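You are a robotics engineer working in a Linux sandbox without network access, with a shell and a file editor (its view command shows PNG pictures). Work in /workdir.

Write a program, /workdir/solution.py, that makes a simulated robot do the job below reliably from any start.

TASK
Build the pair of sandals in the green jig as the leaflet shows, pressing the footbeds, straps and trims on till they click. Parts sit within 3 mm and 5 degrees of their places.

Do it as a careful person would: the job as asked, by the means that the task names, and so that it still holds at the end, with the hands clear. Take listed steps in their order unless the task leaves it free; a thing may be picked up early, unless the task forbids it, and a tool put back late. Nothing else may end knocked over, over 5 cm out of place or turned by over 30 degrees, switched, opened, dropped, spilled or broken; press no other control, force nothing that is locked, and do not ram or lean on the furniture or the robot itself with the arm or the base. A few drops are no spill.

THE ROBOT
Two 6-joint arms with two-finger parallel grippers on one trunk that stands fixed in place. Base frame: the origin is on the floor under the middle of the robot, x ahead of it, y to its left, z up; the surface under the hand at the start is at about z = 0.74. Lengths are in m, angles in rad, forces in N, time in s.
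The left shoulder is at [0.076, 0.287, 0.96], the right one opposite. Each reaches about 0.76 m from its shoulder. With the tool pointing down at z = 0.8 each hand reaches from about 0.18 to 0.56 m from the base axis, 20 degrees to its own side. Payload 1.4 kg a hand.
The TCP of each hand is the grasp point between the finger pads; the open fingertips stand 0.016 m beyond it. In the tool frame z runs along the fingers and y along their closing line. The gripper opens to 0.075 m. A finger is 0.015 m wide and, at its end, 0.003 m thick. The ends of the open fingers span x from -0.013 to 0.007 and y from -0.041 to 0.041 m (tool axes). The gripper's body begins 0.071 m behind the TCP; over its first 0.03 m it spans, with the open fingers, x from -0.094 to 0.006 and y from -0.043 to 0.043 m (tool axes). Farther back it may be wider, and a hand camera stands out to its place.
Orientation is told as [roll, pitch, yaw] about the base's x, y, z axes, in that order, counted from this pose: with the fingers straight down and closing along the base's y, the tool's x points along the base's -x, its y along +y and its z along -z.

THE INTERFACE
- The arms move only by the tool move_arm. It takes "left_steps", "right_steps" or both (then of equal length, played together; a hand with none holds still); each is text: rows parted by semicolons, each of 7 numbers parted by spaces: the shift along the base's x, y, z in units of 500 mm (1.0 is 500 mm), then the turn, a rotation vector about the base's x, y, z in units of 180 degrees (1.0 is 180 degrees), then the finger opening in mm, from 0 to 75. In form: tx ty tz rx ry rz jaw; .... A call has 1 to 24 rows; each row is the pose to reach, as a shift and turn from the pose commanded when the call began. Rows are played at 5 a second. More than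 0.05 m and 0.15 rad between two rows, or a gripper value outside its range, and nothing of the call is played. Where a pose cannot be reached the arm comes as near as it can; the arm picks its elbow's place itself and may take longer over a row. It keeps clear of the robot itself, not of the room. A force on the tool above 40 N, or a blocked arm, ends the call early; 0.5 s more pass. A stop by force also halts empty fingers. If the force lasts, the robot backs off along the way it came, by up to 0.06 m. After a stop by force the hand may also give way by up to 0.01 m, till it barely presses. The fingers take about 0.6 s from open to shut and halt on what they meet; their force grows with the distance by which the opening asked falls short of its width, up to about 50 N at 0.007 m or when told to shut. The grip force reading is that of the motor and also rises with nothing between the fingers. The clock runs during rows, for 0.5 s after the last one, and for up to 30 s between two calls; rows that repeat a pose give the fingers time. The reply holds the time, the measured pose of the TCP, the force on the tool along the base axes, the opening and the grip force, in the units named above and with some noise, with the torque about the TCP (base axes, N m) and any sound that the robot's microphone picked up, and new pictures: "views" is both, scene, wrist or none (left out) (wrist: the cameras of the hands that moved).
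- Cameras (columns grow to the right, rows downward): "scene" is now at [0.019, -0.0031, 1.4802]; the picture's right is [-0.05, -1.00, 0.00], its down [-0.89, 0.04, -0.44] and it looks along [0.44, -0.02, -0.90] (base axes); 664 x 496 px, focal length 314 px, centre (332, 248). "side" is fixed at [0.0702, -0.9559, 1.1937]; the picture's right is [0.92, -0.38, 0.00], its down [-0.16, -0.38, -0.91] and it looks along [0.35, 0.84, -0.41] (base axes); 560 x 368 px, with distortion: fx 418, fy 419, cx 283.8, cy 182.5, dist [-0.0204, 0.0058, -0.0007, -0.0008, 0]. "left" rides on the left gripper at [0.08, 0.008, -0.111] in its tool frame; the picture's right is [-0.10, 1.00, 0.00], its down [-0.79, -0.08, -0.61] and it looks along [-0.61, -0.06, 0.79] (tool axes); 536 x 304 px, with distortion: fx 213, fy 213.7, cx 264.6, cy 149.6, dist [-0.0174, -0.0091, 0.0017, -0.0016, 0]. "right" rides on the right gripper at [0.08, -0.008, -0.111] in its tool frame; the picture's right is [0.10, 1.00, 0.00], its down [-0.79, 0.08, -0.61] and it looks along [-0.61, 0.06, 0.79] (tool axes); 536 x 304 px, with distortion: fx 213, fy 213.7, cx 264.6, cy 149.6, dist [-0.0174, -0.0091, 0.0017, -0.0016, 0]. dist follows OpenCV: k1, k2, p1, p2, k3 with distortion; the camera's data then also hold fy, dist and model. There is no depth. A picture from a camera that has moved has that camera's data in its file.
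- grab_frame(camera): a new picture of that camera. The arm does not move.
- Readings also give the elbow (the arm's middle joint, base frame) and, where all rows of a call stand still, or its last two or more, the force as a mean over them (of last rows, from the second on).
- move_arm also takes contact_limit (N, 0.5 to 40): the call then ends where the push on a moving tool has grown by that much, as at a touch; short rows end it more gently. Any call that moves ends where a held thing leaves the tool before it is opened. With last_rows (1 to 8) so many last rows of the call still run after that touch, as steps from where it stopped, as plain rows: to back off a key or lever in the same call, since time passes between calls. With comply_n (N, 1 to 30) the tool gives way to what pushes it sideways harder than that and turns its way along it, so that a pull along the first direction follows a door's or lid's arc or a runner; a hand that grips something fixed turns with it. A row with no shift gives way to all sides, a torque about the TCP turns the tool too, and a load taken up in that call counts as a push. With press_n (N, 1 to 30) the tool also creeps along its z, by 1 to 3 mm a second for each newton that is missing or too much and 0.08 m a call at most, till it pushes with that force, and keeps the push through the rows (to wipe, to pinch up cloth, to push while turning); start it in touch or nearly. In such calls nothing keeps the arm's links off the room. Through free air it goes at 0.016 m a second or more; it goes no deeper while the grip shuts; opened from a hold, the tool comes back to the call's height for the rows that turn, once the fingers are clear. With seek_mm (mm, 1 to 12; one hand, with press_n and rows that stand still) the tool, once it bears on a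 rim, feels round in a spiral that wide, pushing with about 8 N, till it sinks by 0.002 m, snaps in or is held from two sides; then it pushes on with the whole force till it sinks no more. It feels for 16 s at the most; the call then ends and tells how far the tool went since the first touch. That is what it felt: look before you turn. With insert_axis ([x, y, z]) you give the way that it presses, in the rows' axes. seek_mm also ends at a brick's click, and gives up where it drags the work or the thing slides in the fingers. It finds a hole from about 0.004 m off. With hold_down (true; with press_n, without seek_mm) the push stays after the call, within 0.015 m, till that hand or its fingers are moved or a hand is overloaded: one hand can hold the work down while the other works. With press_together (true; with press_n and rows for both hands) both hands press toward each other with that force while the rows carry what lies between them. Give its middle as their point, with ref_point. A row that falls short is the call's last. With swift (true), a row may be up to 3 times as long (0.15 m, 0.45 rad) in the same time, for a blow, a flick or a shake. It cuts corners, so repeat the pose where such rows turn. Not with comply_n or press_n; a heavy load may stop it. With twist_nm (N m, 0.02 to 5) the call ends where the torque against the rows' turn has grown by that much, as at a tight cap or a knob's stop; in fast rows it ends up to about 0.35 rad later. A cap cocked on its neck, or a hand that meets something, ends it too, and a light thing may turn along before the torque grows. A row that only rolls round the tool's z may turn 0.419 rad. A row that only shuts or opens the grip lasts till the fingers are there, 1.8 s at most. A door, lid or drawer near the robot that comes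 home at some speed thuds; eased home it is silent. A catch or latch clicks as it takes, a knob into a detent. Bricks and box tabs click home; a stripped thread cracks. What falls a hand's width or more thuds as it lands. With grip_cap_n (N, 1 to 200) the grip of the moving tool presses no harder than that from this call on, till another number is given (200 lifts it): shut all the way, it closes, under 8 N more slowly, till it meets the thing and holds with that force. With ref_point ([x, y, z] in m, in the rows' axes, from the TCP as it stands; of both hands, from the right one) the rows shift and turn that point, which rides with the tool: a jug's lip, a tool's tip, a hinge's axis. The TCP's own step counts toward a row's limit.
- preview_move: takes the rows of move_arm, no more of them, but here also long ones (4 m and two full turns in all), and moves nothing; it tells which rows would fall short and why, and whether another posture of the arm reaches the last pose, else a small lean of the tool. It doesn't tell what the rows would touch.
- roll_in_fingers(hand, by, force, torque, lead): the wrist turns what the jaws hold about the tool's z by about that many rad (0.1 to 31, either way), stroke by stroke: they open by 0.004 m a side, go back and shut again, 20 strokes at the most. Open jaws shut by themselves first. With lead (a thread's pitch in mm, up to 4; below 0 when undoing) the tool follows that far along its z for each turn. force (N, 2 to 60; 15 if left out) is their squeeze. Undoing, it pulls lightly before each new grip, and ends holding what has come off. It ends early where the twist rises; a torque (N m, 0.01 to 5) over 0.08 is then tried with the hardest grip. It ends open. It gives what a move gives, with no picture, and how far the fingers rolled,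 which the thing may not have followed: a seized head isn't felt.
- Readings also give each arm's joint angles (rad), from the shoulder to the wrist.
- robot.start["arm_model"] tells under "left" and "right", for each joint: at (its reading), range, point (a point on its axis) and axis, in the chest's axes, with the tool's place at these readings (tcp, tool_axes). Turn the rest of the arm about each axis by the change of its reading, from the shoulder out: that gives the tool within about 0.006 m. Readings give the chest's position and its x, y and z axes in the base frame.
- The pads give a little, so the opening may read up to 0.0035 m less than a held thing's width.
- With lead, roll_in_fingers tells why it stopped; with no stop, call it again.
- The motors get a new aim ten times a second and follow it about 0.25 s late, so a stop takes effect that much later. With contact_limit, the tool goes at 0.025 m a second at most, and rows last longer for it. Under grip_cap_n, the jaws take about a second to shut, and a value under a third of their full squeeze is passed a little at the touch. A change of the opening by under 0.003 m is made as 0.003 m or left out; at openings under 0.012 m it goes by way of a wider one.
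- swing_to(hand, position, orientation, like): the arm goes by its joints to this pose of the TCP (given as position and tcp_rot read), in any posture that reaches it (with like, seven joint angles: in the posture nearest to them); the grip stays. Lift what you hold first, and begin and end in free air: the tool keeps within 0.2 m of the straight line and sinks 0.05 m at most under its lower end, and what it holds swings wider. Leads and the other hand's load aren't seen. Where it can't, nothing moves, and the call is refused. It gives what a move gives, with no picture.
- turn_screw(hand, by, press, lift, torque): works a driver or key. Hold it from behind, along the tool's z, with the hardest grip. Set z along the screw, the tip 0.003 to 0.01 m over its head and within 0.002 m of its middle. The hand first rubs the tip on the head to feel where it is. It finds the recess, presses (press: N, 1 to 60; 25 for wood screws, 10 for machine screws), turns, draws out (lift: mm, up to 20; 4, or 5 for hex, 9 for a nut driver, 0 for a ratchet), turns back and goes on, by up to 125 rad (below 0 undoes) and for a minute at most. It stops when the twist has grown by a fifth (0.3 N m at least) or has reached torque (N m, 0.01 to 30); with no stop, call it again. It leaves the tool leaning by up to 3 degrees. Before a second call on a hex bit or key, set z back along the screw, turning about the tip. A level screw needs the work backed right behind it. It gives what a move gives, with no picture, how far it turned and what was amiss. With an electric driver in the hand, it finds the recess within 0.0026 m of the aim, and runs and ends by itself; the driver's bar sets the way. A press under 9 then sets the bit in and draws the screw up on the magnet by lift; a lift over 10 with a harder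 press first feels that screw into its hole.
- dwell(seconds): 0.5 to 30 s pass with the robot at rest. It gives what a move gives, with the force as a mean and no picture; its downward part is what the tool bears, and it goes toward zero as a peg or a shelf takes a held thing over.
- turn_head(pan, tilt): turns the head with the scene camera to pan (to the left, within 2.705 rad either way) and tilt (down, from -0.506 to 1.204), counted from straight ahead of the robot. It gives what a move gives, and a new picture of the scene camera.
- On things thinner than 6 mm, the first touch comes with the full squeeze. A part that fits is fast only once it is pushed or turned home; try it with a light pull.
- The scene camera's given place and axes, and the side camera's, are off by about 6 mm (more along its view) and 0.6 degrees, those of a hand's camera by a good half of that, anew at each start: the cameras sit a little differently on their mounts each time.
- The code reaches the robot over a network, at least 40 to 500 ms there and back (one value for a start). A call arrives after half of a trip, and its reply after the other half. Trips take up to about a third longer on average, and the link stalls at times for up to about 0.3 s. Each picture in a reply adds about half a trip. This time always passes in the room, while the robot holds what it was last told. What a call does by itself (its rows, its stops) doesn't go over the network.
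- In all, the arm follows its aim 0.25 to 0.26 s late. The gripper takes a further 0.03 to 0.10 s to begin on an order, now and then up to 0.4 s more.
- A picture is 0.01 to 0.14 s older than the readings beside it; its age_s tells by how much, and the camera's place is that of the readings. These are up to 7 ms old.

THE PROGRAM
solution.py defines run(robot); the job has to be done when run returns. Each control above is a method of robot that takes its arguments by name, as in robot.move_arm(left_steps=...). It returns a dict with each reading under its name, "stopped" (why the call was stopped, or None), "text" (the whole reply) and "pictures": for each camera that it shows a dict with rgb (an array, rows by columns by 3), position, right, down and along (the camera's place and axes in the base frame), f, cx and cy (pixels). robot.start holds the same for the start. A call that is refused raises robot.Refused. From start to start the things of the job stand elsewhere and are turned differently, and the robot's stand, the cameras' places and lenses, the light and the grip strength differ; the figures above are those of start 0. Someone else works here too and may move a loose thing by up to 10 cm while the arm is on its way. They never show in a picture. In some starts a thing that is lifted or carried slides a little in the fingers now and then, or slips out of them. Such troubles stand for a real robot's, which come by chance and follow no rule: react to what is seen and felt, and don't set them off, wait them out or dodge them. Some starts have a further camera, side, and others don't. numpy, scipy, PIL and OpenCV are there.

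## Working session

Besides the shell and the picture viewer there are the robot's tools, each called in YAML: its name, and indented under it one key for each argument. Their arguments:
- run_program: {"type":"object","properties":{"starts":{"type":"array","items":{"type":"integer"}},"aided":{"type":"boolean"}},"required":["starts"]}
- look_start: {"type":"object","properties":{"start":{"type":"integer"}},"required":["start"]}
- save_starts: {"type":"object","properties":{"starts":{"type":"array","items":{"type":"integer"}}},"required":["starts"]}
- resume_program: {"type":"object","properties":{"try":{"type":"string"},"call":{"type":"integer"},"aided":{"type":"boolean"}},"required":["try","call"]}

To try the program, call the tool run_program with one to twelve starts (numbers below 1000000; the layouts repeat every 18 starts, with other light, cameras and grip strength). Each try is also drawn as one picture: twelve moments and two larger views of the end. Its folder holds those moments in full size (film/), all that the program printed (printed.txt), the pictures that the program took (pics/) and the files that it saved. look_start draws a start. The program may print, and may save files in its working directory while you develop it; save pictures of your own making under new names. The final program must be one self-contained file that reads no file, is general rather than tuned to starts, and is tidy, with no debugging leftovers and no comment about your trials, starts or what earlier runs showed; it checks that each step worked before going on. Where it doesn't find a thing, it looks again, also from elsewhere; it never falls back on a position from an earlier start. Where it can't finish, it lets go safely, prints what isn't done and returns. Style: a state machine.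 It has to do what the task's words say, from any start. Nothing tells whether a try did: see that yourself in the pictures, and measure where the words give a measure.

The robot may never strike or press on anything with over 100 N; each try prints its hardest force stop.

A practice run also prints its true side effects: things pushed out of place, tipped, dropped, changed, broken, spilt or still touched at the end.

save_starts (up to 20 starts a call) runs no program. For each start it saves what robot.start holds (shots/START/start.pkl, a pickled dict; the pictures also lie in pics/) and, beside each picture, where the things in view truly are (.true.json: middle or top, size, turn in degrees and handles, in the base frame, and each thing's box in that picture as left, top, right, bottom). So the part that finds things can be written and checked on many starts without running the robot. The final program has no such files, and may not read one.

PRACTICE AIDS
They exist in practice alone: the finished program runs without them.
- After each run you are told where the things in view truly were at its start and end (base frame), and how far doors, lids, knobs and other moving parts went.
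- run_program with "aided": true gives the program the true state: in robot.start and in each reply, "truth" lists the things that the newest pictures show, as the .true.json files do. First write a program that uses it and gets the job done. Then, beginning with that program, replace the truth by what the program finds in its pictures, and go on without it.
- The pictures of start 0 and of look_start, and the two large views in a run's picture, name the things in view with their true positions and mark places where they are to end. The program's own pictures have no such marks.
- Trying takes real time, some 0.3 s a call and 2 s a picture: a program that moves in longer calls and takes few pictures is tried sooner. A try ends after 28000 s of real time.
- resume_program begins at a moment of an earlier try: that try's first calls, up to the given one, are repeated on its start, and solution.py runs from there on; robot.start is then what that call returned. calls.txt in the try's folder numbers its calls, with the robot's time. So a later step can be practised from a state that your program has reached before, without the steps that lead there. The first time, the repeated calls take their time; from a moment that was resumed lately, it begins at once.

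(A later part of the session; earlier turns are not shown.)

```bash
cd /workdir && cat src/e_vision.py
```

```text
# ---------------------------------------------------------------- fitting shapes to pictures

STEP = 0.5
TEMPLATE = np.arange(-3.25, 3.3, STEP)
CHANNELS = np.array([[1, 1, 1], [6, -6, 0], [0, 6, -6]]) / 3


class Picture:
    """One camera picture with its lens, its pose and the gripper parts that stand before it."""

    def __init__(self, data):
        self.rgb = np.asarray(data["rgb"], np.float32)
        self.size = np.array(self.rgb.shape[1::-1])
        self.focal = np.array([data["f"], data.get("fy", data["f"])], float)
        self.centre = np.array([data["cx"], data["cy"]], float)
        self.lens = np.array(data.get("dist", np.zeros(5)), float)
        axes = np.c_[data["right"], data["down"], data["along"]]
        self.pose = pose(Rotation.from_matrix(axes).as_matrix(), data["position"])
        self.blocked = np.zeros(self.rgb.shape[:2], np.uint8)

    def pixels(self, local):
        """Pixels of points told in the camera's frame."""
        x, y = np.moveaxis(np.clip(local[..., :2] / np.maximum(local[..., 2:], 1e-3), -1.7, 1.7), -1, 0)
        k1, k2, p1, p2, _ = self.lens
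        r = np.minimum(x * x + y * y, 2.8)
        gain = 1 + k1 * r + k2 * r * r
        return np.stack([x * gain + 2 * p1 * x * y + p2 * (r + 2 * x * x),
                         y * gain + p1 * (r + 2 * y * y) + 2 * p2 * x * y], -1) * self.focal + self.centre

    def project(self, points):
        return self.pixels(apply(invert(self.pose), points))

    def shows(self, points, margin=4):
        local = apply(invert(self.pose), points)
        return self.sees(self.pixels(local), margin) & (local[..., 2] > 0.03)

    def sees(self, pixels, margin=2):
        inside = ((pixels >= margin) & (pixels <= self.size - 1 - margin)).all(-1)
        u, v = np.moveaxis(np.clip(np.rint(pixels), 0, self.size - 1).astype(int), -1, 0)
        return inside & (self.blocked[v, u] == 0)

    def block(self, points, margin):
        """Leaves out what lies behind the convex hull of these points."""
        local = apply(invert(self.pose), points)
        if (local[:, 2] > 0.02).sum() > 2:
            hull = cv2.convexHull(np.rint(self.pixels(local[local[:, 2] > 0.02])).astype(np.int32))
            cv2.fillConvexPoly(self.blocked, hull, 1)
            cv2.polylines(self.blocked, [hull], True, 1, 2 * margin + 1)

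    def without(self, bodies):
        """A copy in which these bodies are left out."""
        other = copy.copy(self)
        other.blocked = self.blocked.copy()
        for shape, placement in bodies:
            other.block(apply(placement, shape.points), 3)
        return other

    def grain(self, point):
        """The size of a pixel at a point."""
        return apply(invert(self.pose), point)[..., 2] / self.focal[0]

    def sample(self, pixels):
        grid = pixels.reshape(len(pixels), -1, 2).astype(np.float32)
        values = cv2.remap(self.rgb, grid, None, cv2.INTER_LINEAR, borderMode=cv2.BORDER_REPLICATE)
        return values.reshape(*pixels.shape[:-1], 3)


def cast(camera, bodies, rays):
    """Inverse depth and expected colour along rays (x, y, 1) of a camera; the bench lies behind all."""
    corners, colours = [], []
    for shape, placement in bodies:
        corners.append(apply(invert(camera) @ placement, shape.points)[shape.faces])
        colours.append(shape.shades(placement, camera[:3, 3]))
    corners, colours = np.vstack(corners), np.vstack(colours)
    volume = np.linalg.det(corners)
    keep = (volume < -1e-14) & (corners[..., 2].max(1) > 0.01)
    corners, colours, volume = corners[keep], colours[keep], volume[keep]
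    flat = corners[..., :2] / np.maximum(corners[..., 2:], 1e-4)
    low, high = flat.min(1), flat.max(1)
    weights = np.cross(np.roll(corners, -1, 1), np.roll(corners, -2, 1)) / volume[:, None, None]
    nearness, seen = np.zeros(len(rays)), np.ones((len(rays), 3))
    cells = np.floor(rays[:, :2] / 0.15) @ (1000, 1)
    for cell in np.unique(cells):
        chosen = np.flatnonzero(cells == cell)
        bundle = rays[chosen]
        near = np.flatnonzero(((high >= bundle[:, :2].min(0)) & (low <= bundle[:, :2].max(0))).all(1))
        if len(near):
            a, b, c = (bundle @ weights[near, k].T for k in range(3))
            hits = np.where((a >= 0) & (b >= 0) & (c >= 0), a + b + c, 0)
            nearness[chosen] = hits.max(1)
            seen[chosen] = np.where(nearness[chosen, None] > 0, colours[near[hits.argmax(1)]], 1)
    return nearness, seen


class Contour:
    """Points on the visible edges of bodies, and how well the picture shows each edge beside its point.

    Where the light is unknown, as in a hand's shadow, any change of colour counts as an edge.
    """

    def __init__(self, picture, bodies, others=(), count=350, shaded=False):
        self.picture, self.shaded = picture, shaded
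        ends, index = self.edges(bodies)
        spans = norm(np.diff(picture.pixels(ends), axis=1)[:, 0])
        total = np.r_[0, np.cumsum(spans)]
        pitch = max(1.5, total[-1] / count)
        marks = np.arange(pitch / 2, total[-1], pitch)
        edge = np.searchsorted(total, marks) - 1
        share = (marks - total[edge]) / spans[edge]
        direction = ends[edge, 1] - ends[edge, 0]
        local = ends[edge, 0] + direction * share[:, None]
        pixels = picture.pixels(local)
        tangent = picture.pixels(local + direction * 0.01) - pixels
        tangent /= np.maximum(norm(tangent), 1e-9)[:, None]
        self.local, self.pixels, self.normal = local, pixels, tangent[:, ::-1] * (1, -1)
        self.source = np.c_[index[edge], share]
        self.pitch = pitch
        self.keep(picture.sees(pixels, 4) & (local[:, 2] > 0.03) & (norm(tangent) > 0.5))
        if len(self.local):
            self.expect([*bodies, *others])

    def edges(self, bodies):
        ends, index = [], []
        for number, (shape, placement) in enumerate(bodies):
            relative = invert(self.picture.pose) @ placement
            local = apply(relative, shape.points)
            facing = ((shape.normals @ relative[:3, :3].T) * local[shape.faces[:, 0]]).sum(1) < 0
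            first, second = facing[shape.edge_faces].T
            drawn = (first != second) | (shape.sharp & first)
            drawn &= local[shape.edges, 2].max(1) > 0.03
            ends.append(local[shape.edges[drawn]])
            index.append(np.c_[np.full(drawn.sum(), number), shape.edges[drawn]])
        return np.vstack(ends), np.vstack(index)

    def keep(self, chosen):
        for name in ("local", "pixels", "normal", "source"):
            setattr(self, name, getattr(self, name)[chosen])

    def expect(self, bodies):
        """Drops hidden points, and keeps the change of colour that is due across each of the others."""
        rays = self.local / self.local[:, 2:]
        nearness, _ = cast(self.picture.pose, bodies, rays)
        shown = nearness < 1 / (self.local[:, 2] - 1 * MM)
        self.keep(shown)
        self.worth = np.ones(shown.sum())
        if self.shaded:
            return
        across = np.c_[self.normal / self.picture.focal, np.zeros(shown.sum())]
        fans = rays[shown, None] + across[:, None] * TEMPLATE[:, None]
        colours = cast(self.picture.pose, bodies, fans.reshape(-1, 3))[1].reshape(fans.shape)
        slope = ndimage.gaussian_filter1d(colours, 1.0 / STEP, axis=1, order=1, mode="nearest")
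        slope /= colours.mean(1, keepdims=True) + 0.05
        weights = slope @ CHANNELS.T @ CHANNELS * np.exp(-TEMPLATE ** 2 / 10)[:, None]
        power = (weights * slope).sum((1, 2))
        strong = power > 0.003
        self.keep(strong)
        self.template = weights[strong] / power[strong, None, None]
        self.worth = power[strong] / (power[strong] + 0.015)

    def search(self, reach):
        """Rates each place across the edges, and finds the edge-like ones to a part of a pixel."""
        half = int(reach / STEP)
        self.places = np.arange(-half, half + 1) * STEP
        wide = np.arange(-half, half + len(TEMPLATE)) * STEP + TEMPLATE[0]
        line = self.pixels[:, None] + self.normal[:, None] * wide[:, None]
        tangent = self.normal[:, None, ::-1] * (1, -1)
        colours = sum(self.picture.sample(line + tangent * k) for k in (-1.2, 0, 1.2)) / 3
        slope = ndimage.gaussian_filter1d(colours, 0.5 / STEP, axis=1, order=1, mode="nearest")
        slope, light, clear = (np.lib.stride_tricks.sliding_window_view(values, len(TEMPLATE), axis=1)
                               for values in (slope, colours + 10, self.picture.sees(line)))
        light = light.mean(-1)
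        if self.shaded:
            response = 6 * slope @ np.exp(-TEMPLATE ** 2 / 0.3)
            before, match, after = (norm(np.roll(response, k, 1) / light @ CHANNELS.T) for k in (1, 0, -1))
        else:
            response = np.einsum("ntcs,nsc->ntc", slope, self.template)
            before, match, after = ((np.roll(response, k, 1) / light).sum(-1) for k in (1, 0, -1))
        self.open = clear[..., 3:-3].all(-1)
        peak = (match > before) & (match >= after) & (match > 0.2) & self.open
        peak[:, [0, -1]] = False
        self.found = self.places + STEP * np.clip((after - before) / (4 * match - 2 * before - 2 * after + 1e-9), -1, 1)
        self.rating = np.where(peak, np.clip(match / 0.6, 0, 1) * np.clip(3 / np.maximum(match, 1), self.shaded, 1), 0)

    def motion(self, frame):
        """How far each point moves across its edge for small motions of the frame, in pixels."""
        relative = invert(self.picture.pose) @ frame
        arms = apply(invert(relative), self.local)
        slope = np.stack([((self.picture.pixels(self.local + axis * 1e-5) - self.pixels) * self.normal).sum(1)
                          for axis in relative[:3, :3].T], 1) / 1e-5
        return np.c_[slope, np.cross(arms, slope)]


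@dataclass
class Estimate:
    """A pose, its uncertainty about its own axes, and the share of its edges that the picture bears out."""
    pose: np.ndarray
    doubt: np.ndarray
    support: float = 0.0
    length: float = 0.0


def settle(slopes, found, rating, worth, start, pull, widths):
    """Robust least squares from `start`: each point goes to the best edge near where it is due."""
    state, rows = start, np.arange(len(slopes))
    for width in widths:
        misses = found - (slopes @ state)[:, None]
        closeness = rating / (1 + (misses / width) ** 2) ** 2
        best = closeness.argmax(1)
        weights = worth * closeness[rows, best] / max(width, 0.6) ** 2
        information = slopes.T @ (slopes * weights[:, None]) + np.eye(len(state))
        state = np.linalg.solve(information, slopes.T @ (weights * found[rows, best]) + pull)
    agreement = (rating * np.exp(-(found - (slopes @ state)[:, None]) ** 2 / 1.3)).max(1)
    return state, information, agreement


def fit(pictures, bodies, frame, doubt, others=(), rounds=3, count=350, shaded=False):
    """The pose of a frame that carries `bodies`, from its edges in pictures and a prior guess."""
    state = np.zeros(doubt.shape[1])
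    information = np.eye(len(state))
    result = Estimate(frame, doubt)
    for attempt in range(rounds):
        placed = [(shape, result.pose @ placement) for shape, placement in bodies]
        contours = [Contour(picture, placed, others, count, shaded) for picture in pictures]
        contours = [contour for contour in contours if len(contour.local) > 5]
        if not contours:
            return Estimate(frame, doubt)
        slopes = np.vstack([contour.motion(result.pose) for contour in contours]) @ doubt
        reach = np.clip(2.5 * np.percentile(norm(slopes), 90) + 2, 4, 30) if attempt == 0 else 4
        for contour in contours:
            contour.search(reach)
        found, rating, worth, clear = (np.concatenate([getattr(contour, name) for contour in contours])
                                       for name in ("found", "rating", "worth", "open"))
        pitch = np.concatenate([np.full(len(contour.local), contour.pitch) for contour in contours])
        worth = worth * np.minimum(pitch, 5) / 5
        starts = best_guesses(slopes, rating, worth, reach) if reach > 4 else [np.zeros(len(state))]
        widths = (2, 1.5, 1, 1, 0.6, 0.6) if attempt == 0 else (1.2, 0.8, 0.6, 0.5, 0.5)
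        trials = [settle(slopes, found, rating, worth, start, -state, widths) for start in starts]
        step, information, agreement = max(
            trials, key=lambda trial: trial[2] @ worth - 0.25 * np.sum((state + trial[0]) ** 2))
        state = state + step
        judged = clear[:, clear.shape[1] // 2] * worth
        result = Estimate(frame @ from_vector(doubt @ state), doubt,
                          agreement @ judged / max(judged.sum(), 1e-9), judged.sum() * 5)
    result.doubt = doubt @ np.linalg.cholesky(np.linalg.inv(information))
    return result


def best_guesses(slopes, rating, worth, reach):
    """Starting points spread over the prior, chosen by how many edges they meet."""
    strengths, directions = np.linalg.svd(slopes / np.sqrt(len(slopes)), full_matrices=False)[1:]
    loose = directions[strengths > 0.7]
    guesses = np.random.default_rng(0).normal(size=(min(3000, 12 ** len(loose) + 20), len(loose))) * 1.2 @ loose
    guesses[0] = 0
    width = np.clip(reach / 8, 1.0, 3.0)
    soft = np.minimum(ndimage.gaussian_filter1d(rating, width / STEP, axis=1) * 2.5 * width / STEP, 1)
    soft = np.pad(soft - soft.mean(1, keepdims=True), ((0, 0), (1, 1)))
    columns = np.clip(np.rint(guesses @ slopes.T / STEP).astype(int) + soft.shape[1] // 2, 0, soft.shape[1] - 1)
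    scores = soft[np.arange(len(slopes)), columns] @ worth - 0.25 * (guesses ** 2).sum(1)
    chosen = [guesses[0]]
    for guess in guesses[np.argsort(-scores)[:60]]:
        if len(chosen) < 7 and all(np.std(slopes @ (guess - other)) > 1.5 for other in chosen):
            chosen.append(guess)
    return chosen


def hunt(picture, bodies, frame, doubt, enough, others=(), tries=40, shaded=False):
    """Fits from guesses all over a wide prior, till one of them is borne out."""
    guesses = np.random.default_rng(1).normal(size=(tries, doubt.shape[1]))
    guesses[0] = 0
    best = Estimate(frame, doubt)
    for guess in guesses:
        found = fit([picture], bodies, frame @ from_vector(doubt @ guess), doubt * 0.6, others, shaded=shaded)
        if found.support * found.length > best.support * best.length:
            best = found
        if best.support > enough:
            break
    return fit([picture], bodies, best.pose, doubt * 0.6, others, shaded=shaded) if best.support else best
```

```bash
cd /workdir && cat src/j_world.py
```

```text
# ---------------------------------------------------------------- what is known of the bench

STOCK = {(kind, side): 1 for kind in SOLE_HEIGHTS for side in SIDES} | {(kind, 1): 2 for kind in (*STRAPS, *TRIMS)}
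# The share of a part's edges that a picture must bear out: to trust a pose, and to tell the part from bare bench.
CLEAR = dict.fromkeys(KINDS, 0.5) | dict.fromkeys(TRIMS, 0.35)
PRESENT = dict.fromkeys(SOLE_HEIGHTS, 0.43) | dict.fromkeys(STRAPS, 0.5) | dict.fromkeys(TRIMS, 0.58)


class Hold:
    """A part in a hand, with its pose in the tool's frame as it was taken and as it was last seen."""

    def __init__(self, arm, part, grasp, relative):
        self.arm, self.kind, self.shape, self.grasp = arm, part.kind, part.shape, grasp
        self.taken = self.relative = relative
        self.slid, self.misses = part.stray, []

    @property
    def pose(self):
        return self.arm.tool @ self.relative

    @property
    def body(self):
        return self.shape, self.pose

    @property
    def sight(self):
        """The direction from the part to the hand's camera, in the part's frame."""
        way = (invert(self.taken) @ self.arm.mount)[:3, 3]
        return way / norm(way)

    @property
    def firm(self):
        width = self.grasp.width
        return max(width - 8 * MM, 0.6 * MM) < self.arm.opening < min(width + 6 * MM, 2.2 * width)

    @property
    def spent(self):
        """Whether the part had better be set down and taken anew."""
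        return len(self.misses) >= 6 or self.slid and self.kind in TRIMS

    def best_aim(self):
        """Where the part most likely goes in, given where it has not; its distance from the camera is least sure."""
        points = np.moveaxis(np.mgrid[-24:25, -24:25], 0, -1) * 0.25 * MM
        doubt = (0.8 ** 2 * np.eye(2) + 1.6 ** 2 * np.outer(self.sight[:2], self.sight[:2])) * MM ** 2
        chance = np.exp(-(points @ np.linalg.inv(doubt) * points).sum(-1) / 2)
        for tool in self.misses:
            chance *= 1 - 0.85 * np.exp(-(norm(points - (tool @ self.relative)[:2, 3]) / (1.3 * MM)) ** 4)
        return points.reshape(-1, 2)[ndimage.gaussian_filter(chance, 3).argmax()]

    def missed(self, tool):
        """Notes the tool's pose, told from the part's place; a trim that stands on its post shows its distance."""
        self.misses.append(tool)
        too_high = (tool @ self.relative)[2, 3] - POST * MM
        if self.kind in TRIMS and abs(too_high) < 3 * MM:
            step = np.clip(too_high / self.sight[2] / (0.5 + len(self.misses)), -3 * MM, 3 * MM)
            self.taken = self.relative = self.relative @ shift(*-step * self.sight)

    def find(self, picture, others=()):
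        """Finds the part between the fingers; a trim is too small to show its tilt, and tells its distance only slowly."""
        bodies, others, frame = [(self.shape, SAME)], self.arm.fingers + list(others), self.arm.tool @ self.taken
        doubt = wide = reframe(invert(self.taken)) @ spread((2, 0.7, 2), (1.5, 4, 2))
        if self.kind in TRIMS:
            doubt = spread(1.5, 0.3)
            doubt[:3] -= (0.85 if self.misses else 0.1) * np.outer(self.sight, self.sight) @ doubt[:3]
        found = fit([picture], bodies, frame, doubt, others, shaded=True)
        if found.support < (0.55 if self.kind in TRIMS else 0.65):
            other = hunt(picture, bodies, frame, 3 * wide, 0.7, others, 12, shaded=True)
            if other.support > found.support + 0.15:
                found, self.taken, self.slid = other, invert(self.arm.tool) @ other.pose, True
        if found.support > CLEAR[self.kind]:
            self.relative = invert(self.arm.tool) @ found.pose
            self.taken = self.relative if self.kind in TRIMS else self.taken
        return found.support > CLEAR[self.kind]


class Workplace:
    """The jig, the parts that lie loose, and those that are built in."""

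    def __init__(self, arms, picture, jig):
        self.calibration = Calibration(list(arms.values()), jig)
        self.loose, self.built = [], {side: [] for side in SIDES}
        self.outsoles = {side: shift(y=side * SANDAL_SPACING * MM) for side in SIDES}
        self.map_bench(picture)

    def map_bench(self, picture):
        self.bench = Bench(picture)
        self.bench.explain(JIG, self.jig)

    @property
    def jig(self):
        return self.calibration.jig

    def place_of(self, kind, side):
        return self.jig @ self.outsoles[side] @ seat(kind)

    def sandal(self, side, kinds=None):
        """The parts of a sandal, in the frame of its outsole."""
        return [(shape_of(kind, side), seat(kind)) for kind in kinds or self.built[side]]

    def work(self, frame=SAME, kinds=None, sides=SIDES):
        """The jig with what is built on it."""
        return [(JIG, frame)] + [(shape, frame @ self.outsoles[side] @ placement)
                                 for side in sides for shape, placement in self.sandal(side, kinds)]

    def terrain(self, without=(), kinds=None):
        loose = [part.body for part in self.loose if part not in without]
        return Terrain(self.bench.ground, self.work(self.jig, kinds) + loose)

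    def on_jig(self, points, margin=0.0):
        return (abs(apply(invert(self.jig), points)[..., :2]) < np.add((0.135, 0.125), margin)).all(-1).any()

    def around(self, part):
        """All that is known to stand on the bench, but for one part."""
        return self.work(self.jig) + [other.body for other in self.loose if other is not part]

    def forget(self, part):
        self.loose = [other for other in self.loose if other is not part]

    def due(self, kind, side):
        """How many such parts are still to be built in."""
        return sum(kind not in self.built[one] for one in ([side] if kind in SOLE_HEIGHTS else SIDES))

    def sides_for(self, part):
        """The sandals that a part may go to; of two like parts, the one more to the left goes to the left."""
        sides = [side for side in ([part.side] if part.kind in SOLE_HEIGHTS else SIDES) if part.kind not in self.built[side]]
        twins = [other for other in self.loose if other.identity == part.identity and other is not part]
        return [1 if part.centre[1] > twins[0].centre[1] else -1] if twins and len(sides) == 2 else sides

    def missing(self):
        return [identity for identity in STOCK
                if sum(part.identity == identity for part in self.loose) < self.due(*identity)]

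    def review(self, picture, part):
        """A known part as a picture shows it: found again, gone (None), or unchanged where it can't tell."""
        eye, stray = picture.pose[:3, 3], part.stray or self.on_jig(part.points, -12 * MM)
        nearer = [other.body for other in self.loose if norm(other.centre - eye) < norm(part.centre - eye)]
        view = picture if stray else picture.without(nearer + self.work(self.jig)[1:])
        shown = view.shows(part.points).mean()
        if shown < 0.4 or view.grain(part.centre) > max(1.1 * part.grain, 1.3 * MM):
            return part
        if stray:
            again = examine_stray(view, part, self.around(part), 6)
            return again if again.score > 0 else part if shown < 0.6 or evidence(view, part, self.around(part)) > 0.15 else None
        again = examine(view, part, 5)
        if again.score > -0.06 or again.support > 0.7:
            return again
        edges = fit([view], [(part.shape, SAME)], part.pose, upright_spread(part.pose, (4, 4, 0.1), (0.1, 0.1, 4)),
                    count=200, shaded=True)
        if edges.support > PRESENT[part.kind] and again.grain < 1.3 * MM:
            return Part(*part.identity, edges.pose, 0, again.grain)
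        return part if again.score > -0.15 or again.support > 0.55 or shown < 0.6 else None

    def observe(self, picture, centres, wanted=None):
        """Checks the known loose parts, and looks for others around these points."""
        before, due = self.loose, [identity for identity in STOCK if self.due(*identity)]
        known = list(filter(None, [self.review(picture, part) for part in before]))
        strays = [part for part in known if part.stray]
        found = [part for part in find_parts(picture, wanted or due, centres)
                 if not self.on_jig(part.centre) and not any(map(part.overlaps, strays))]
        unsure = [part for part in known if part in before
                  and any(part.identity == new.identity and part.overlaps(new) and new.grain < 1.3 * part.grain for new in found)]
        merged = strays + distinct([part for part in found + known if part not in unsure + strays])
        self.loose = [part for identity in due
                      for part in [part for part in merged if part.identity == identity][:self.due(*identity)]]
        for part in self.loose:
            self.bench.explain(*part.body)

    def rummage(self, picture, identity, where):
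        """Looks for a part that has fallen near a point, on whatever it may have come to lie."""
        centres = sorted(tiles(picture), key=lambda centre: norm(centre - where[:2]))[:5]
        centres = [centre for centre in centres if norm(centre - where[:2]) < 0.15]
        centres = [where[:2]] if centres and identity[0] in SOLE_HEIGHTS else centres
        others = self.around(None)
        found = [examine_stray(picture, guess, others)
                 for guess in stray_guesses(picture, identity, centres, np.arange(5) * 12 * MM)]
        self.loose += sorted([part for part in found if part.score > 0], key=lambda part: -part.score)[:1]

    def locate(self, arm, picture, others=()):
        """Sets a hand's pose right by how its camera sees the jig; returns whether it did."""
        calibration, arm.local = self.calibration, SAME
        picture.pose = arm.tool @ arm.mount
        before = arm.fingers + [(shape, arm.tool @ relative) for shape, relative in others]
        if sum(sighting[0] is arm for sighting in calibration.sightings) < 2:
            found = hunt(picture, self.work(), self.jig, calibration.doubt(arm) * 1.5, 0.7, before)
        else:
            found = fit([picture], self.work(), self.jig, calibration.doubt(arm) * 3, before, count=700)
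        if found.support < 0.5 or found.length < 100:
            return False
        seen = invert(arm.tool) @ found.pose
        calibration.add(arm, picture, found)
        arm.local = self.jig @ invert(seen) @ invert(arm.tool)
        picture.pose = arm.tool @ arm.mount
        return True

    def find_sandal(self, picture, side, others):
        """Follows the little play that a sandal has between the jig's pins."""
        found = fit([picture], self.sandal(side), self.jig @ self.outsoles[side], spread((1.2, 0.6, 0.01), (0.01, 0.01, 0.4)),
                    self.work(self.jig, sides=[-side]) + others, count=500)
        if found.support > 0.5:
            self.outsoles[side] = invert(self.jig) @ found.pose


class Pilot:
    """Takes the hands through free space."""

    def __init__(self, rig):
        self.rig, self.terrain, self.hold = rig, Terrain(np.full(Terrain.SIZE, TABLE, np.float32), []), None
        self.random = np.random.default_rng(0)
        self.parked = set()

    def shortfall(self, arm, postures):
        """By how much each posture lacks a wide berth."""
        balls, lacks = arm.balls(postures), [0.015 - berth(arm.side, postures, arm.jaw or arm.opening)]
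        other = self.rig.arms[-arm.side]
        near = other.balls(other.joints)
        if self.hold:
            load = carry(self.hold.relative, skin(self.hold.shape, 20 * MM))
            if self.hold.arm is arm:
                load = carry(arm.base @ chain(arm.side, postures + arm.errors[0])[0], load)
                balls = np.concatenate([balls, load], -2)
                lacks.append(0.015 - stand_gap(load, 0.06))
            else:
                near = np.vstack([near, carry(other.tool, load)])
        if other.side in self.parked:
            near = near[:10]
        return np.maximum(np.max([*lacks, 0.025 - gaps(balls, near), -self.terrain.clearance(balls, 0.014, 0.025)], 0), 0)

    def best_path(self, arm, paths):
        paths = np.array(paths)
        paths[:, 1:-1] = np.clip(paths[:, 1:-1], np.maximum(LOWEST + 0.05, (-9, -9, STRAIGHT_ELBOW + 0.45, -9, -9, -9)),
                                 HIGHEST - 0.05)
        costs = []
        for path in paths:
            lengths = norm(np.diff(path, axis=0) * (1, 1, 1, 0.5, 0.5, 0.3))
            postures = np.vstack([np.linspace(a, b, int(length / 0.04) + 2) for a, b, length in zip(path, path[1:], lengths)])
            lack = self.shortfall(arm, postures)
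            costs.append((lengths.sum() + 100 * lack.max() + 10 * lack.sum(), lack.max() - max(lack[0], lack[-1])))
        best = np.argmin(np.array(costs)[:, 0])
        return paths[best], costs[best][1]

    def travel(self, arm, tool):
        arm.local = SAME
        ends, goal = np.array([arm.tool, tool]), arm.joints_for(tool)
        paths = []
        for rise, least in itertools.product((0, 0.03, 0.07, 0.12, 0.18), (0, 0.25)):
            raised = ends.copy()
            raised[:, 0, 3] = np.where(abs(ends[:, 1, 3]) < STAND[1, 1], np.maximum(ends[:, 0, 3], least), ends[:, 0, 3])
            raised[:, 2, 3] = np.maximum(ends[:, 2, 3], ends[:, 2, 3].min() + rise)
            first, last = map(arm.joints_for, raised)
            paths.append(np.array([arm.joints, first, (first + last) / 2, last, goal]))
        path, lack = self.best_path(arm, paths)
        for width in (0.4, 0.25, 0.15):
            if lack > 2 * MM:
                detours = self.random.normal(size=(40, 5, 6)) * width * np.array([0, 0.25, 1, 0.25, 0])[:, None]
                path, lack = self.best_path(arm, [path, *paths, *(path + detours)])
        self.parked.discard(arm.side)
        self.rig.sweep(arm, [arm.aim_for(posture) for posture in path[1:]])
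        self.rig.arrive(arm)

    def park(self, arm):
        if arm.side not in self.parked:
            self.travel(arm, PARKED[arm.side])
            self.parked.add(arm.side)

    def outlooks(self, arm, points, spare, count=1500):
        """Free poses of a hand over the bench, and which of the points its camera has close in view from each."""
        low, high = (-1.2, 0.18, 0.86, -1.8, -0.45, -0.35), (1.2, 0.5, 1.05, 1.8, 0.8, 0.35)
        tools = np.array([shift(*LINKS[0, :2] * (1, arm.side)) @ turn(z=azimuth) @ shift(radius, 0, height) @ turn(z=yaw)
                          @ turn(roll, -tilt) @ DOWNWARD
                          for azimuth, radius, height, yaw, tilt, roll in self.random.uniform(low, high, (count, 6))])
        tools = tools[Space(self.rig.arms, self.terrain).cost(arm, tools, WIDEST, spare=spare) < 2.5]
        view, shown = copy.copy(arm.view), []
        for tool in tools:
            view.pose = tool @ arm.mount
            eye = view.pose[:3, 3]
            shown.append(view.shows(points, 12) & (norm(points - eye) < 0.36) & ~behind_stand(eye, points - (0.015, 0, 0)))
        return tools, np.array(shown).reshape(len(tools), len(points))
```

```bash
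cd /workdir && cat src/k_states.py
```

```text
# ---------------------------------------------------------------- the job

ENTRIES = {"outsole": 5, "cork": 26, "footbed": 6} | dict.fromkeys(STRAPS, TAB) | dict.fromkeys(TRIMS, POST)
SNAPPING = KINDS[2:]
LEANING, PUSHES = 6, (11, 16, 22, 28, 34)


class Assembly:
    """The state machine. Each state is a method that acts, checks, and returns the next state."""

    PATIENCE = 12

    def __init__(self, robot):
        self.rig = Rig(robot)
        self.pilot, self.arms = Pilot(self.rig), self.rig.arms
        self.place = self.spots = self.unseen = self.lost = None
        self.arm = self.part = self.side = self.pick = self.step = None
        self.early, self.taboos, self.aim = False, [], np.zeros(2)
        self.setbacks = self.looks = self.pushes = self.snaps = 0

    def run(self):
        state = self.survey
        while state:
            try:
                state = state()
            except (Trouble, self.rig.robot.Refused) as trouble:
                print(f"Setback: {trouble}")
                self.setbacks += 1
                state = None if state == self.finish else self.finish if self.setbacks > self.PATIENCE else self.recover
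        self.report()

    @property
    def hold(self):
        return self.pilot.hold

    @property
    def goal(self):
        return self.place.place_of(self.part.kind, self.side)

    @property
    def snapped(self):
        return self.rig.snaps > self.snaps

    def space(self, without, finished=False):
        """The room for the hands as it is, or as it will be once the straps stand on the sandals."""
        return Space(self.arms, self.place.terrain(without, (*SOLE_HEIGHTS, *STRAPS) if finished else None), self.taboos)

    def planner(self, grasps=None):
        part = self.part
        held = [self.hold.grasp._replace(tool=invert(self.hold.relative), cost=np.inf)] if self.hold else []
        return Planner(self.space([part], self.early and part.kind in TRIMS), self.place.bench, part, self.goal,
                       grasps or grasps_of(*part.identity) + held)

    def travel(self, arm, tool):
        """Moves one hand far; the other one makes room unless it holds the part."""
        self.pilot.terrain = self.place.terrain()
        if not (self.hold and self.hold.arm is not arm):
            self.pilot.park(self.arms[-arm.side])
        self.pilot.travel(arm, tool)

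    def venture(self, arm, tool, height=HOVER):
        """Travels to above a pose; should the step fail there, the next plan prefers another pose."""
        self.taboos.append((arm.side, tool))
        self.travel(arm, hovering(tool, height))

    # -- getting to know the bench

    def survey(self):
        for arm in self.arms.values():
            arm.find_fingers(self.rig.look(arm))
            self.pilot.park(arm)
        for pan, tilt in ((0.0, 1.0), (0.1, 0.9), (-0.1, 1.1)):
            picture = Picture(self.rig.call("turn_head", pan=pan, tilt=tilt)["pictures"]["scene"])
            jig = find_jig(picture)
            if jig is not None:
                self.place = Workplace(self.arms, picture, jig)
                self.place.observe(picture, tiles(picture))
                return self.calibrate
        raise Trouble("the jig is not to be seen")

    def calibrate(self):
        """Each hand looks at the jig from the postures that tell the most about its arm's errors."""
        calibration = self.place.calibration
        for arm in self.arms.values():
            for view in range(10):
                done = sum(sighting[0] is arm for sighting in calibration.sightings)
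                if done == 6:
                    break
                self.pilot.terrain = self.place.terrain()
                marks = apply(self.place.jig, level(circle(0.11, corners=16), 0))
                tools, shown = self.pilot.outlooks(arm, marks, 0.02 if done else 0.045)
                best = np.argsort(-shown.sum(1))[:40 if done else 1]
                self.travel(arm, max(tools[best], key=lambda tool: calibration.gain(arm, arm.rough_joints(tool))))
                self.place.locate(arm, self.rig.look(arm))
            else:
                raise Trouble(f"the {arm.name} camera does not find the jig")
        self.place.loose = []
        self.place.map_bench(self.overview())
        self.widen_search()
        return self.search

    def overview(self):
        """Parks the arms, and looks over the whole bench with the head."""
        for arm in self.arms.values():
            self.pilot.park(arm)
        picture = Picture(self.rig.robot.grab_frame(camera="scene")["pictures"]["scene"])
        doubt = reframe(invert(self.place.jig) @ picture.pose) @ spread((5, 5, 8), 0.5)
        found = hunt(picture, self.place.work(), self.place.jig, doubt, 0.6, tries=10)
        if found.support > 0.4:
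            picture.pose = self.place.jig @ invert(found.pose) @ picture.pose
        self.place.observe(picture, tiles(picture))
        return picture

    def widen_search(self):
        """Weighs each spot of the bench by how likely an unseen part lies there."""
        self.spots = Terrain.grid()[64:300:8, 100:620:8].reshape(-1, 3)
        x, y = apply(invert(self.place.jig), self.spots)[:, :2].T
        self.unseen = np.where((abs(y) < 0.62) & (x > -0.27) & (x < 0.2), np.where(x < -0.03, 1, 0.2), 0)
        self.unseen[(abs(x) < 0.13) & (abs(y) < 0.12)] = 0
        self.unseen *= np.where(abs(y) < 0.45, 1, 0.3)
        if self.lost:
            self.unseen += 300 * np.exp(-(norm((self.spots - self.lost.centre)[:, :2]) / 0.11) ** 2)
        self.looks = 0

    def search(self):
        """Looks with the hands' cameras where nothing has been seen closely, till all parts are known."""
        if not self.place.missing() or self.looks >= 12:
            return self.choose
        self.looks += 1
        self.pilot.terrain = self.place.terrain()
        options = []
        for arm in self.arms.values():
            tools, shown = self.pilot.outlooks(arm, self.spots, 0.03)
            gains = shown @ self.unseen * (1 if arm.side in self.pilot.parked else 1.5)
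            options.append((gains.max(), arm, tools[gains.argmax()], shown[gains.argmax()]))
        _, arm, tool, shown = max(options, key=lambda option: option[0])
        arm.jaw = WIDEST
        self.travel(arm, tool)
        picture = self.rig.scan(arm)
        self.place.observe(picture, tiles(picture), self.place.missing())
        if self.lost and self.lost.identity in self.place.missing():
            self.place.rummage(picture, self.lost.identity, self.lost.centre)
        self.unseen[shown] *= np.where(self.unseen[shown] > 2, 0.3, 0.1)
        return self.search

    # -- fetching a part

    def choose(self):
        """Takes the next step of the leaflet, with the part and the sandal that are easiest."""
        kinds = [kind for kind in KINDS if any(kind not in built for built in self.place.built.values())]
        if not kinds:
            return self.finish
        for self.part, self.side, self.early, way in self.options(kinds[0]):
            self.pick = way(self.planner())
            if self.pick:
                self.arm = self.pick.arm
                return self.approach
        self.overview()
        self.widen_search()
        self.setbacks += 1
        raise Trouble(f"no {kinds[0]} is found within reach")

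    def options(self, kind):
        """What may be done next, the most pressing first: part, sandal, whether it is too early, and the way to plan."""
        due = [(part, side) for part in self.place.loose if part.kind == kind or {part.kind, kind} <= set(TRIMS)
               for side in self.place.sides_for(part)]
        due.sort(key=lambda option: (not option[0].stray, KINDS.index(option[0].kind), option[0] is not self.part,
                                     option[1] != getattr(self.arm, "side", 1)))
        others = [part for part in self.place.loose if all(part is not option[0] for option in due)]
        later = self.space(self.place.loose, finished=True)
        yield from self.clearings(part for part in others if self.place.on_jig(part.centre) or part.kind in TRIMS
                                  and not np.isfinite(later.takings(part.pose, grasps_of(*part.identity))).any())
        for stray in sorted({part.stray for part, _ in due}, reverse=True):
            chosen = [(part, side) for part, side in due if part.stray == stray]
            yield from ((part, side, False, Planner.best_pick) for part, side in chosen)
            yield from ((part, side, False, Planner.best_drag) for part, side in chosen if kind in ("cork", "footbed", *TRIMS))
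            self.setbacks += 1
            yield from self.clearings(other for other in self.place.loose if any(other.crowds(part) for part, _ in chosen))

    def clearings(self, parts):
        """Options that only move parts to a better spot: out of the way, or from where the straps would shut them in."""
        for part in parts:
            yield part, self.place.sides_for(part)[0], True, lambda plan: plan.early_pick(self.space([plan.part]))

    def approach(self):
        """Hovers over the part, and makes sure that it lies there as thought."""
        arm, expected, grasp = self.arm, self.part, self.pick.grasp
        arm.jaw = grasp.opening
        self.venture(arm, expected.pose @ grasp.tool)
        picture = self.rig.scan(arm)
        self.place.observe(picture, expected.centre[None, :2])
        found = [part for part in self.place.loose if part.identity == expected.identity and part.overlaps(expected)]
        if not found:
            self.lose(expected.pose)
            self.place.observe(picture, tiles(picture), [expected.identity])
            raise Trouble(f"the {expected.kind} is not where it was seen")
        self.part = found[0]
        change = misfit(expected.kind, expected.pose, self.part.pose)
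        if norm(change[:3]) > 0.008 or norm(change[3:]) > 6 * DEG:
            self.taboos.pop()
            return self.choose
        self.part.pose = expected.pose @ from_vector(change)
        small = self.part.kind in TRIMS and not self.part.stray
        return self.drag if self.pick.slide else self.take_trim if small else self.take

    def lose(self, placement):
        """Notes that the part is no longer known, and where it was last."""
        self.place.forget(self.part)
        self.lost, self.pilot.hold = Part(*self.part.identity, placement), None
        self.widen_search()

    def drag(self):
        """Draws a part nearer with the fingertips on its top."""
        arm, tool = self.arm, self.part.pose @ self.pick.grasp.tool
        self.rig.steer(arm, hovering(tool, 6 * MM), 3 * MM, 3 * MM)
        self.rig.stroke(arm, tool, np.linspace(0, self.pick.slide, 20), LEANING)
        way = offset(tool, arm.tool)
        self.rig.glide(arm, hovering(arm.tool), 0.015)
        self.part.pose = shift(*way[:2]) @ self.part.pose
        self.setbacks += 1
        return self.choose

    def take(self):
        arm, part, grasp = self.arm, self.part, self.pick.grasp
        self.rig.steer(arm, hovering(part.pose @ grasp.tool, 0.018), across=2 * MM, upright=4 * MM)
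        lying = self.find_lying(part.pose, (2, 2, 1), (0.5, 0.5, 2))
        self.rig.lower(arm, lying @ grasp.tool, 0.006)
        self.seize(lying)
        return self.lift

    def take_trim(self):
        """A trim's distance from the camera is best known while it still lies on the bench."""
        arm, part, grasp = self.arm, self.part, self.pick.grasp
        self.rig.steer(arm, hovering(part.pose @ grasp.tool, 0.014), across=2 * MM, upright=4 * MM)
        lying = self.find_lying(part.pose, (3, 3, 0.1), (0.1, 0.1, 3))
        self.rig.lower(arm, lying @ grasp.tool, 0.004)
        self.seize(lying)
        squared = part.kind == "buckle" and not grasp.fitting_cost
        yaw = heading(arm.tool @ invert(grasp.tool) if squared else lying)
        lying = self.find_lying(shift(*self.hold.pose[:2, 3], TABLE) @ turn(z=yaw), (1.5, 1.5, 0.1), (0.1, 0.1, 0.5 if squared else 2))
        self.hold.taken = self.hold.relative = invert(arm.tool) @ lying
        return self.lift

    def find_lying(self, placement, shifts, turns):
        """The part's pose, as the hand sees it from close by."""
        found = fit([self.rig.look(self.arm)], [(self.part.shape, SAME)], placement, upright_spread(placement, shifts, turns),
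                    self.arm.fingers + self.place.around(self.part), shaded=True)
        return found.pose if found.support > CLEAR[self.part.kind] else placement

    def seize(self, placement):
        """Grips the part where it lies; it is left there if the fingers do not stand as they should."""
        self.close(self.arm, self.pick.grasp, placement)
        if not self.hold.firm:
            self.let_go(self.arm, self.pick.grasp.opening)
            self.lose(placement)
            raise Trouble(f"the {self.arm.name} hand has missed the {self.part.kind}")

    def close(self, arm, grasp, placement):
        """Shuts the fingers on the part, gently at first, as they draw it to their middle; once more if they stick."""
        relative = invert(arm.tool) @ placement
        self.place.forget(self.part)
        self.pilot.hold = Hold(arm, self.part, grasp, shift(y=-(relative @ grasp.tool)[1, 3]) @ relative)
        for stages in (((grasp.width + 4 * MM, 10), (0, 10), (0, 200)), ((grasp.loosened, 200), (0, 200))):
            for opening, force in stages:
                try:
                    self.rig.grip(arm, opening, force)
                except Trouble:
                    self.rig.take_stock(arm)
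            if self.hold.firm:
                break

    def lift(self):
        """Lifts the part; one that lies partly under the robot's stand is drawn out on the way."""
        hold = self.hold
        half, full = hovering(hold.arm.tool, HOVER / 2), hovering(hold.arm.tool)
        x, y, _ = apply(half @ hold.relative, hold.shape.points).T
        out = shift(max(STAND[1, 0] + 0.015 - x[abs(y) < STAND[1, 1] + 0.015].min(initial=1), 0))
        self.rig.glide(hold.arm, [half, out @ half, out @ full], 0.015)
        return self.inspect

    def inspect(self):
        """Finds how the part sits in the fingers, and plans the way on from there."""
        hold = self.hold
        if not hold.firm or not hold.find(self.rig.look(hold.arm)):
            self.put_aside()
            raise Trouble(f"the {hold.kind} is not held as it should be")
        self.step = self.planner().next_step(hold.arm.side, self.early or hold.spent)
        if self.step is None:
            self.put_aside()
            raise Trouble(f"there is no way to go on with the {hold.kind}")
        self.pushes, self.snaps = 0, self.rig.snaps
        return {"fit": self.bring, "rest": self.rest, "pass": self.hand_over}[self.step.action]

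    def put_aside(self):
        """Sets whatever is between the fingers down on a bare spot, and lets go."""
        arm, hold = self.hold.arm, self.hold
        tool = self.planner().last_resort(arm, hold.pose) if arm.opening > 0.6 * MM else None
        if tool is not None:
            self.travel(arm, hovering(tool))
            self.rig.glide(arm, tool, 0.01, free=False)
        self.lose(hold.pose)
        self.let_go(arm, hold.grasp.opening)

    def let_go(self, arm, opening):
        self.rig.grip(arm, opening)
        self.pilot.hold = None
        self.rig.glide(arm, hovering(arm.tool), 0.01)

    # -- changing the grasp

    def rest(self):
        hold, spot = self.hold, self.step.pose
        self.venture(hold.arm, spot @ invert(hold.relative))
        hold.find(self.rig.look(hold.arm))
        self.rig.glide(hold.arm, hovering(spot @ invert(hold.relative), 0.01))
        self.rig.glide(hold.arm, shift(z=-3 * MM) @ spot @ invert(hold.relative), 0.005, free=False)
        self.let_go(hold.arm, hold.grasp.opening)
        self.part = Part(self.part.kind, self.part.side, spot, self.part.score, 2 * MM)
        self.place.loose.append(self.part)
        return self.choose

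    def hand_over(self):
        hold, grasp = self.hold, self.step.grasp
        giver, taker = hold.arm, self.arms[-hold.arm.side]
        self.venture(giver, self.step.pose @ invert(hold.relative), 0)
        hold.find(self.rig.look(giver))
        taker.jaw = grasp.opening
        self.venture(taker, hold.pose @ grasp.tool @ shift(z=-HOVER), 0)
        offered = [(hold.shape, SAME), *fingers(invert(hold.relative), giver.opening)]
        seen = hunt(self.rig.look(taker), offered, hold.pose, spread(4, 2), 0.6, taker.fingers, 10)
        if seen.support < 0.3:
            raise Trouble(f"the {taker.name} hand does not see the {self.part.kind} in the other one")
        self.rig.steer(taker, seen.pose @ grasp.tool @ shift(z=-0.025), 2 * MM, 3 * MM)
        seen = fit([self.rig.look(taker)], offered, seen.pose, spread(1.5, 1), taker.fingers, shaded=True)
        self.rig.steer(taker, seen.pose @ grasp.tool, 1.5 * MM, 1.5 * MM, pace=0.008)
        self.close(taker, grasp, seen.pose)
        self.arm = taker
        if not self.hold.firm:
            self.pilot.hold = hold
            self.rig.grip(taker, grasp.opening)
            self.rig.glide(taker, taker.tool @ shift(z=-HOVER), 0.01)
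            raise Trouble(f"the {taker.name} hand has missed the {self.part.kind}")
        self.rig.grip(giver, hold.grasp.opening)
        self.rig.glide(giver, giver.tool @ shift(z=-HOVER), 0.012)
        self.pilot.park(giver)
        return self.inspect

    # -- building it in

    @property
    def target(self):
        """The part's place, turned as the plan has it."""
        return min(self.goal @ symmetries(self.part.kind), key=lambda place: abs(place - self.step.pose)[:3, :3].sum())

    def over(self, height):
        """The tool's pose that holds the part this many mm over the point aimed at."""
        return self.target @ shift(*self.aim, height * MM) @ invert(self.hold.relative)

    def measure(self):
        """Finds hand, sandal and held part in one picture; returns how the part stands to its place."""
        hold = self.hold
        picture = self.rig.look(hold.arm)
        self.place.locate(hold.arm, picture, [(hold.shape, hold.relative)])
        if self.place.built[self.side]:
            self.place.find_sandal(picture, self.side, [hold.body, *hold.arm.fingers])
        hold.find(picture, self.place.work(self.place.jig))
        return invert(self.target) @ hold.pose

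    def bring(self):
        arm, entry = self.hold.arm, ENTRIES[self.part.kind]
        self.aim = self.hold.best_aim()
        self.venture(arm, self.over(0), (entry + 35) * MM)
        self.rig.steer(arm, self.over(entry + 14), 3 * MM, 4 * MM)
        self.measure()
        return self.align

    def align(self):
        hold, entry = self.hold, ENTRIES[self.part.kind]
        self.rig.steer(hold.arm, self.over(entry + 7), 1.5 * MM, 2.5 * MM)
        self.measure()
        if hold.spent or not hold.firm:
            self.rig.glide(hold.arm, self.over(entry + 35))
            raise Trouble(f"the {hold.kind} does not go into its place in this grasp")
        self.rig.steer(hold.arm, self.over(entry + 3), 0.8 * MM, 2 * MM)
        return self.insert

    def insert(self):
        """Lets the part straight down; where it stands on a rim, a light push may still slip it in."""
        hold, entry = self.hold, ENTRIES[self.part.kind]
        self.rig.glide(hold.arm, self.over(min(entry - 6, 0.6 * entry)), 0.002, free=False)
        if (invert(self.target) @ hold.pose)[2, 3] > (entry - 4) * MM:
            self.rig.bear_down(hold.arm, self.over(0), 4)
        if not self.entered():
            return self.withdraw
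        if hold.kind in SNAPPING:
            return self.press
        self.rig.glide(hold.arm, self.over(-4), 0.004, free=False)
        return self.release

    def entered(self):
        """Whether the held part has gone in, with all of its underside."""
        if self.snapped:
            return True
        standing, points = self.measure(), self.hold.shape.points
        highest = apply(standing, points[points[:, 2] < 0.5 * MM])[:, 2].max()
        entry = ENTRIES[self.part.kind]
        return norm(standing[:2, 3]) < 5 * MM and highest < max(0.75 * entry, entry - 4) * MM

    def withdraw(self):
        hold = self.hold
        hold.missed(invert(self.target) @ hold.arm.tool)
        self.rig.glide(hold.arm, self.over(ENTRIES[hold.kind] + 10), 0.005, free=False)
        self.aim = hold.best_aim()
        return self.align

    def push_home(self, arm, tool):
        """Pushes in short strokes, harder each time, till the part snaps in, the hand slips or the arm can do no more."""
        try:
            self.rig.bear_down(arm, tool, LEANING)
            start = arm.tool
            for force in PUSHES:
                if not self.snapped and norm(offset(start, arm.tool)[:3]) < 6 * MM:
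                    self.rig.bear_down(arm, tool, force, LEANING)
            self.rig.bear_down(arm, tool, 1)
        except Trouble:
            self.rig.take_stock(arm)

    def press(self):
        self.push_home(self.hold.arm, self.over(0))
        return self.release if self.snapped or self.part.kind not in TRIMS and self.entered() else self.withdraw

    def release(self):
        hold = self.hold
        self.part = Part(*self.part.identity, hold.pose, 1, 1 * MM, stray=True)
        self.place.loose.append(self.part)
        self.let_go(hold.arm, hold.grasp.loosened)
        return self.verify

    def find_in_place(self):
        """Finds the part that has been let go on its sandal; returns whether it did."""
        arm, part = self.arm, self.part
        picture = self.rig.look(arm)
        self.place.locate(arm, picture, [(part.shape, invert(arm.tool) @ self.goal)])
        found = hunt(picture, [(part.shape, SAME)], self.goal, spread(2, 2), 0.7,
                     arm.fingers + self.place.work(self.place.jig), 8, shaded=True)
        part.pose = found.pose
        return found.support > CLEAR[part.kind]

    def verify(self):
        """Looks whether the part sits in its place; one that has not snapped in is pushed again."""
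        part, seen = self.part, self.find_in_place()
        miss = misfit(part.kind, self.goal, part.pose)
        beside = norm(miss[:2]) > (5 if part.kind == "cork" else 2.5) * MM
        if not self.snapped and (not seen or beside or miss[2] > 4 * MM or norm(miss[3:5]) > 4 * DEG):
            if not seen:
                self.lose(self.goal)
            raise Trouble(f"the {part.kind} does not sit in its place")
        if part.kind in SNAPPING and not self.snapped:
            return self.push
        if part.kind == "outsole":
            self.place.outsoles[self.side] = self.place.outsoles[self.side] @ from_vector(miss * (1, 1, 0, 0, 0, 1))
        self.place.forget(part)
        self.place.built[self.side].append(part.kind)
        self.setbacks, self.taboos, self.lost = 0, [], self.lost if self.place.missing() else None
        return self.search

    def push(self):
        """Pushes a part home with the fingertips, in the posture in which an arm is strongest."""
        pick = self.planner(touches_of(*self.part.identity)).best_push()
        self.pushes += 1
        if not pick or self.pushes > 2:
            raise Trouble(f"the {self.part.kind} has not snapped in")
        self.arm = arm = pick.arm
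        arm.jaw = pick.grasp.opening
        self.venture(arm, self.goal @ pick.grasp.tool)
        self.rig.steer(arm, shift(z=0.018) @ self.goal @ pick.grasp.tool, 2 * MM, 3 * MM)
        tool = (self.part.pose if self.find_in_place() else self.goal) @ pick.grasp.tool
        self.rig.steer(arm, shift(z=5 * MM) @ tool, 0.8 * MM, 2.5 * MM)
        self.rig.glide(arm, shift(z=-5 * MM) @ tool, 0.003, free=False)
        self.push_home(arm, tool)
        self.let_go(arm, arm.jaw)
        return self.verify

    # -- trouble, and the end

    def recover(self):
        for arm in self.arms.values():
            if arm.adrift:
                self.rig.take_stock(arm)
                self.rig.glide(arm, shift(z=0.03) @ arm.tool, 0.01, free=False)
        if self.place is None:
            return self.survey
        if self.unseen is None:
            return self.calibrate
        return self.inspect if self.hold else self.search

    def finish(self):
        if self.hold:
            self.put_aside()
        if self.place:
            self.pilot.terrain = self.place.terrain()
        for arm in self.arms.values():
            self.pilot.park(arm)

    def report(self):
        left = [f"{NAMES[side]} {kind}" for kind in KINDS for side in SIDES
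                if not self.place or kind not in self.place.built[side]]
        print("Not built in: " + ", ".join(left) if left else "Both sandals are built.")


def run(robot):
    Assembly(robot).run()
```

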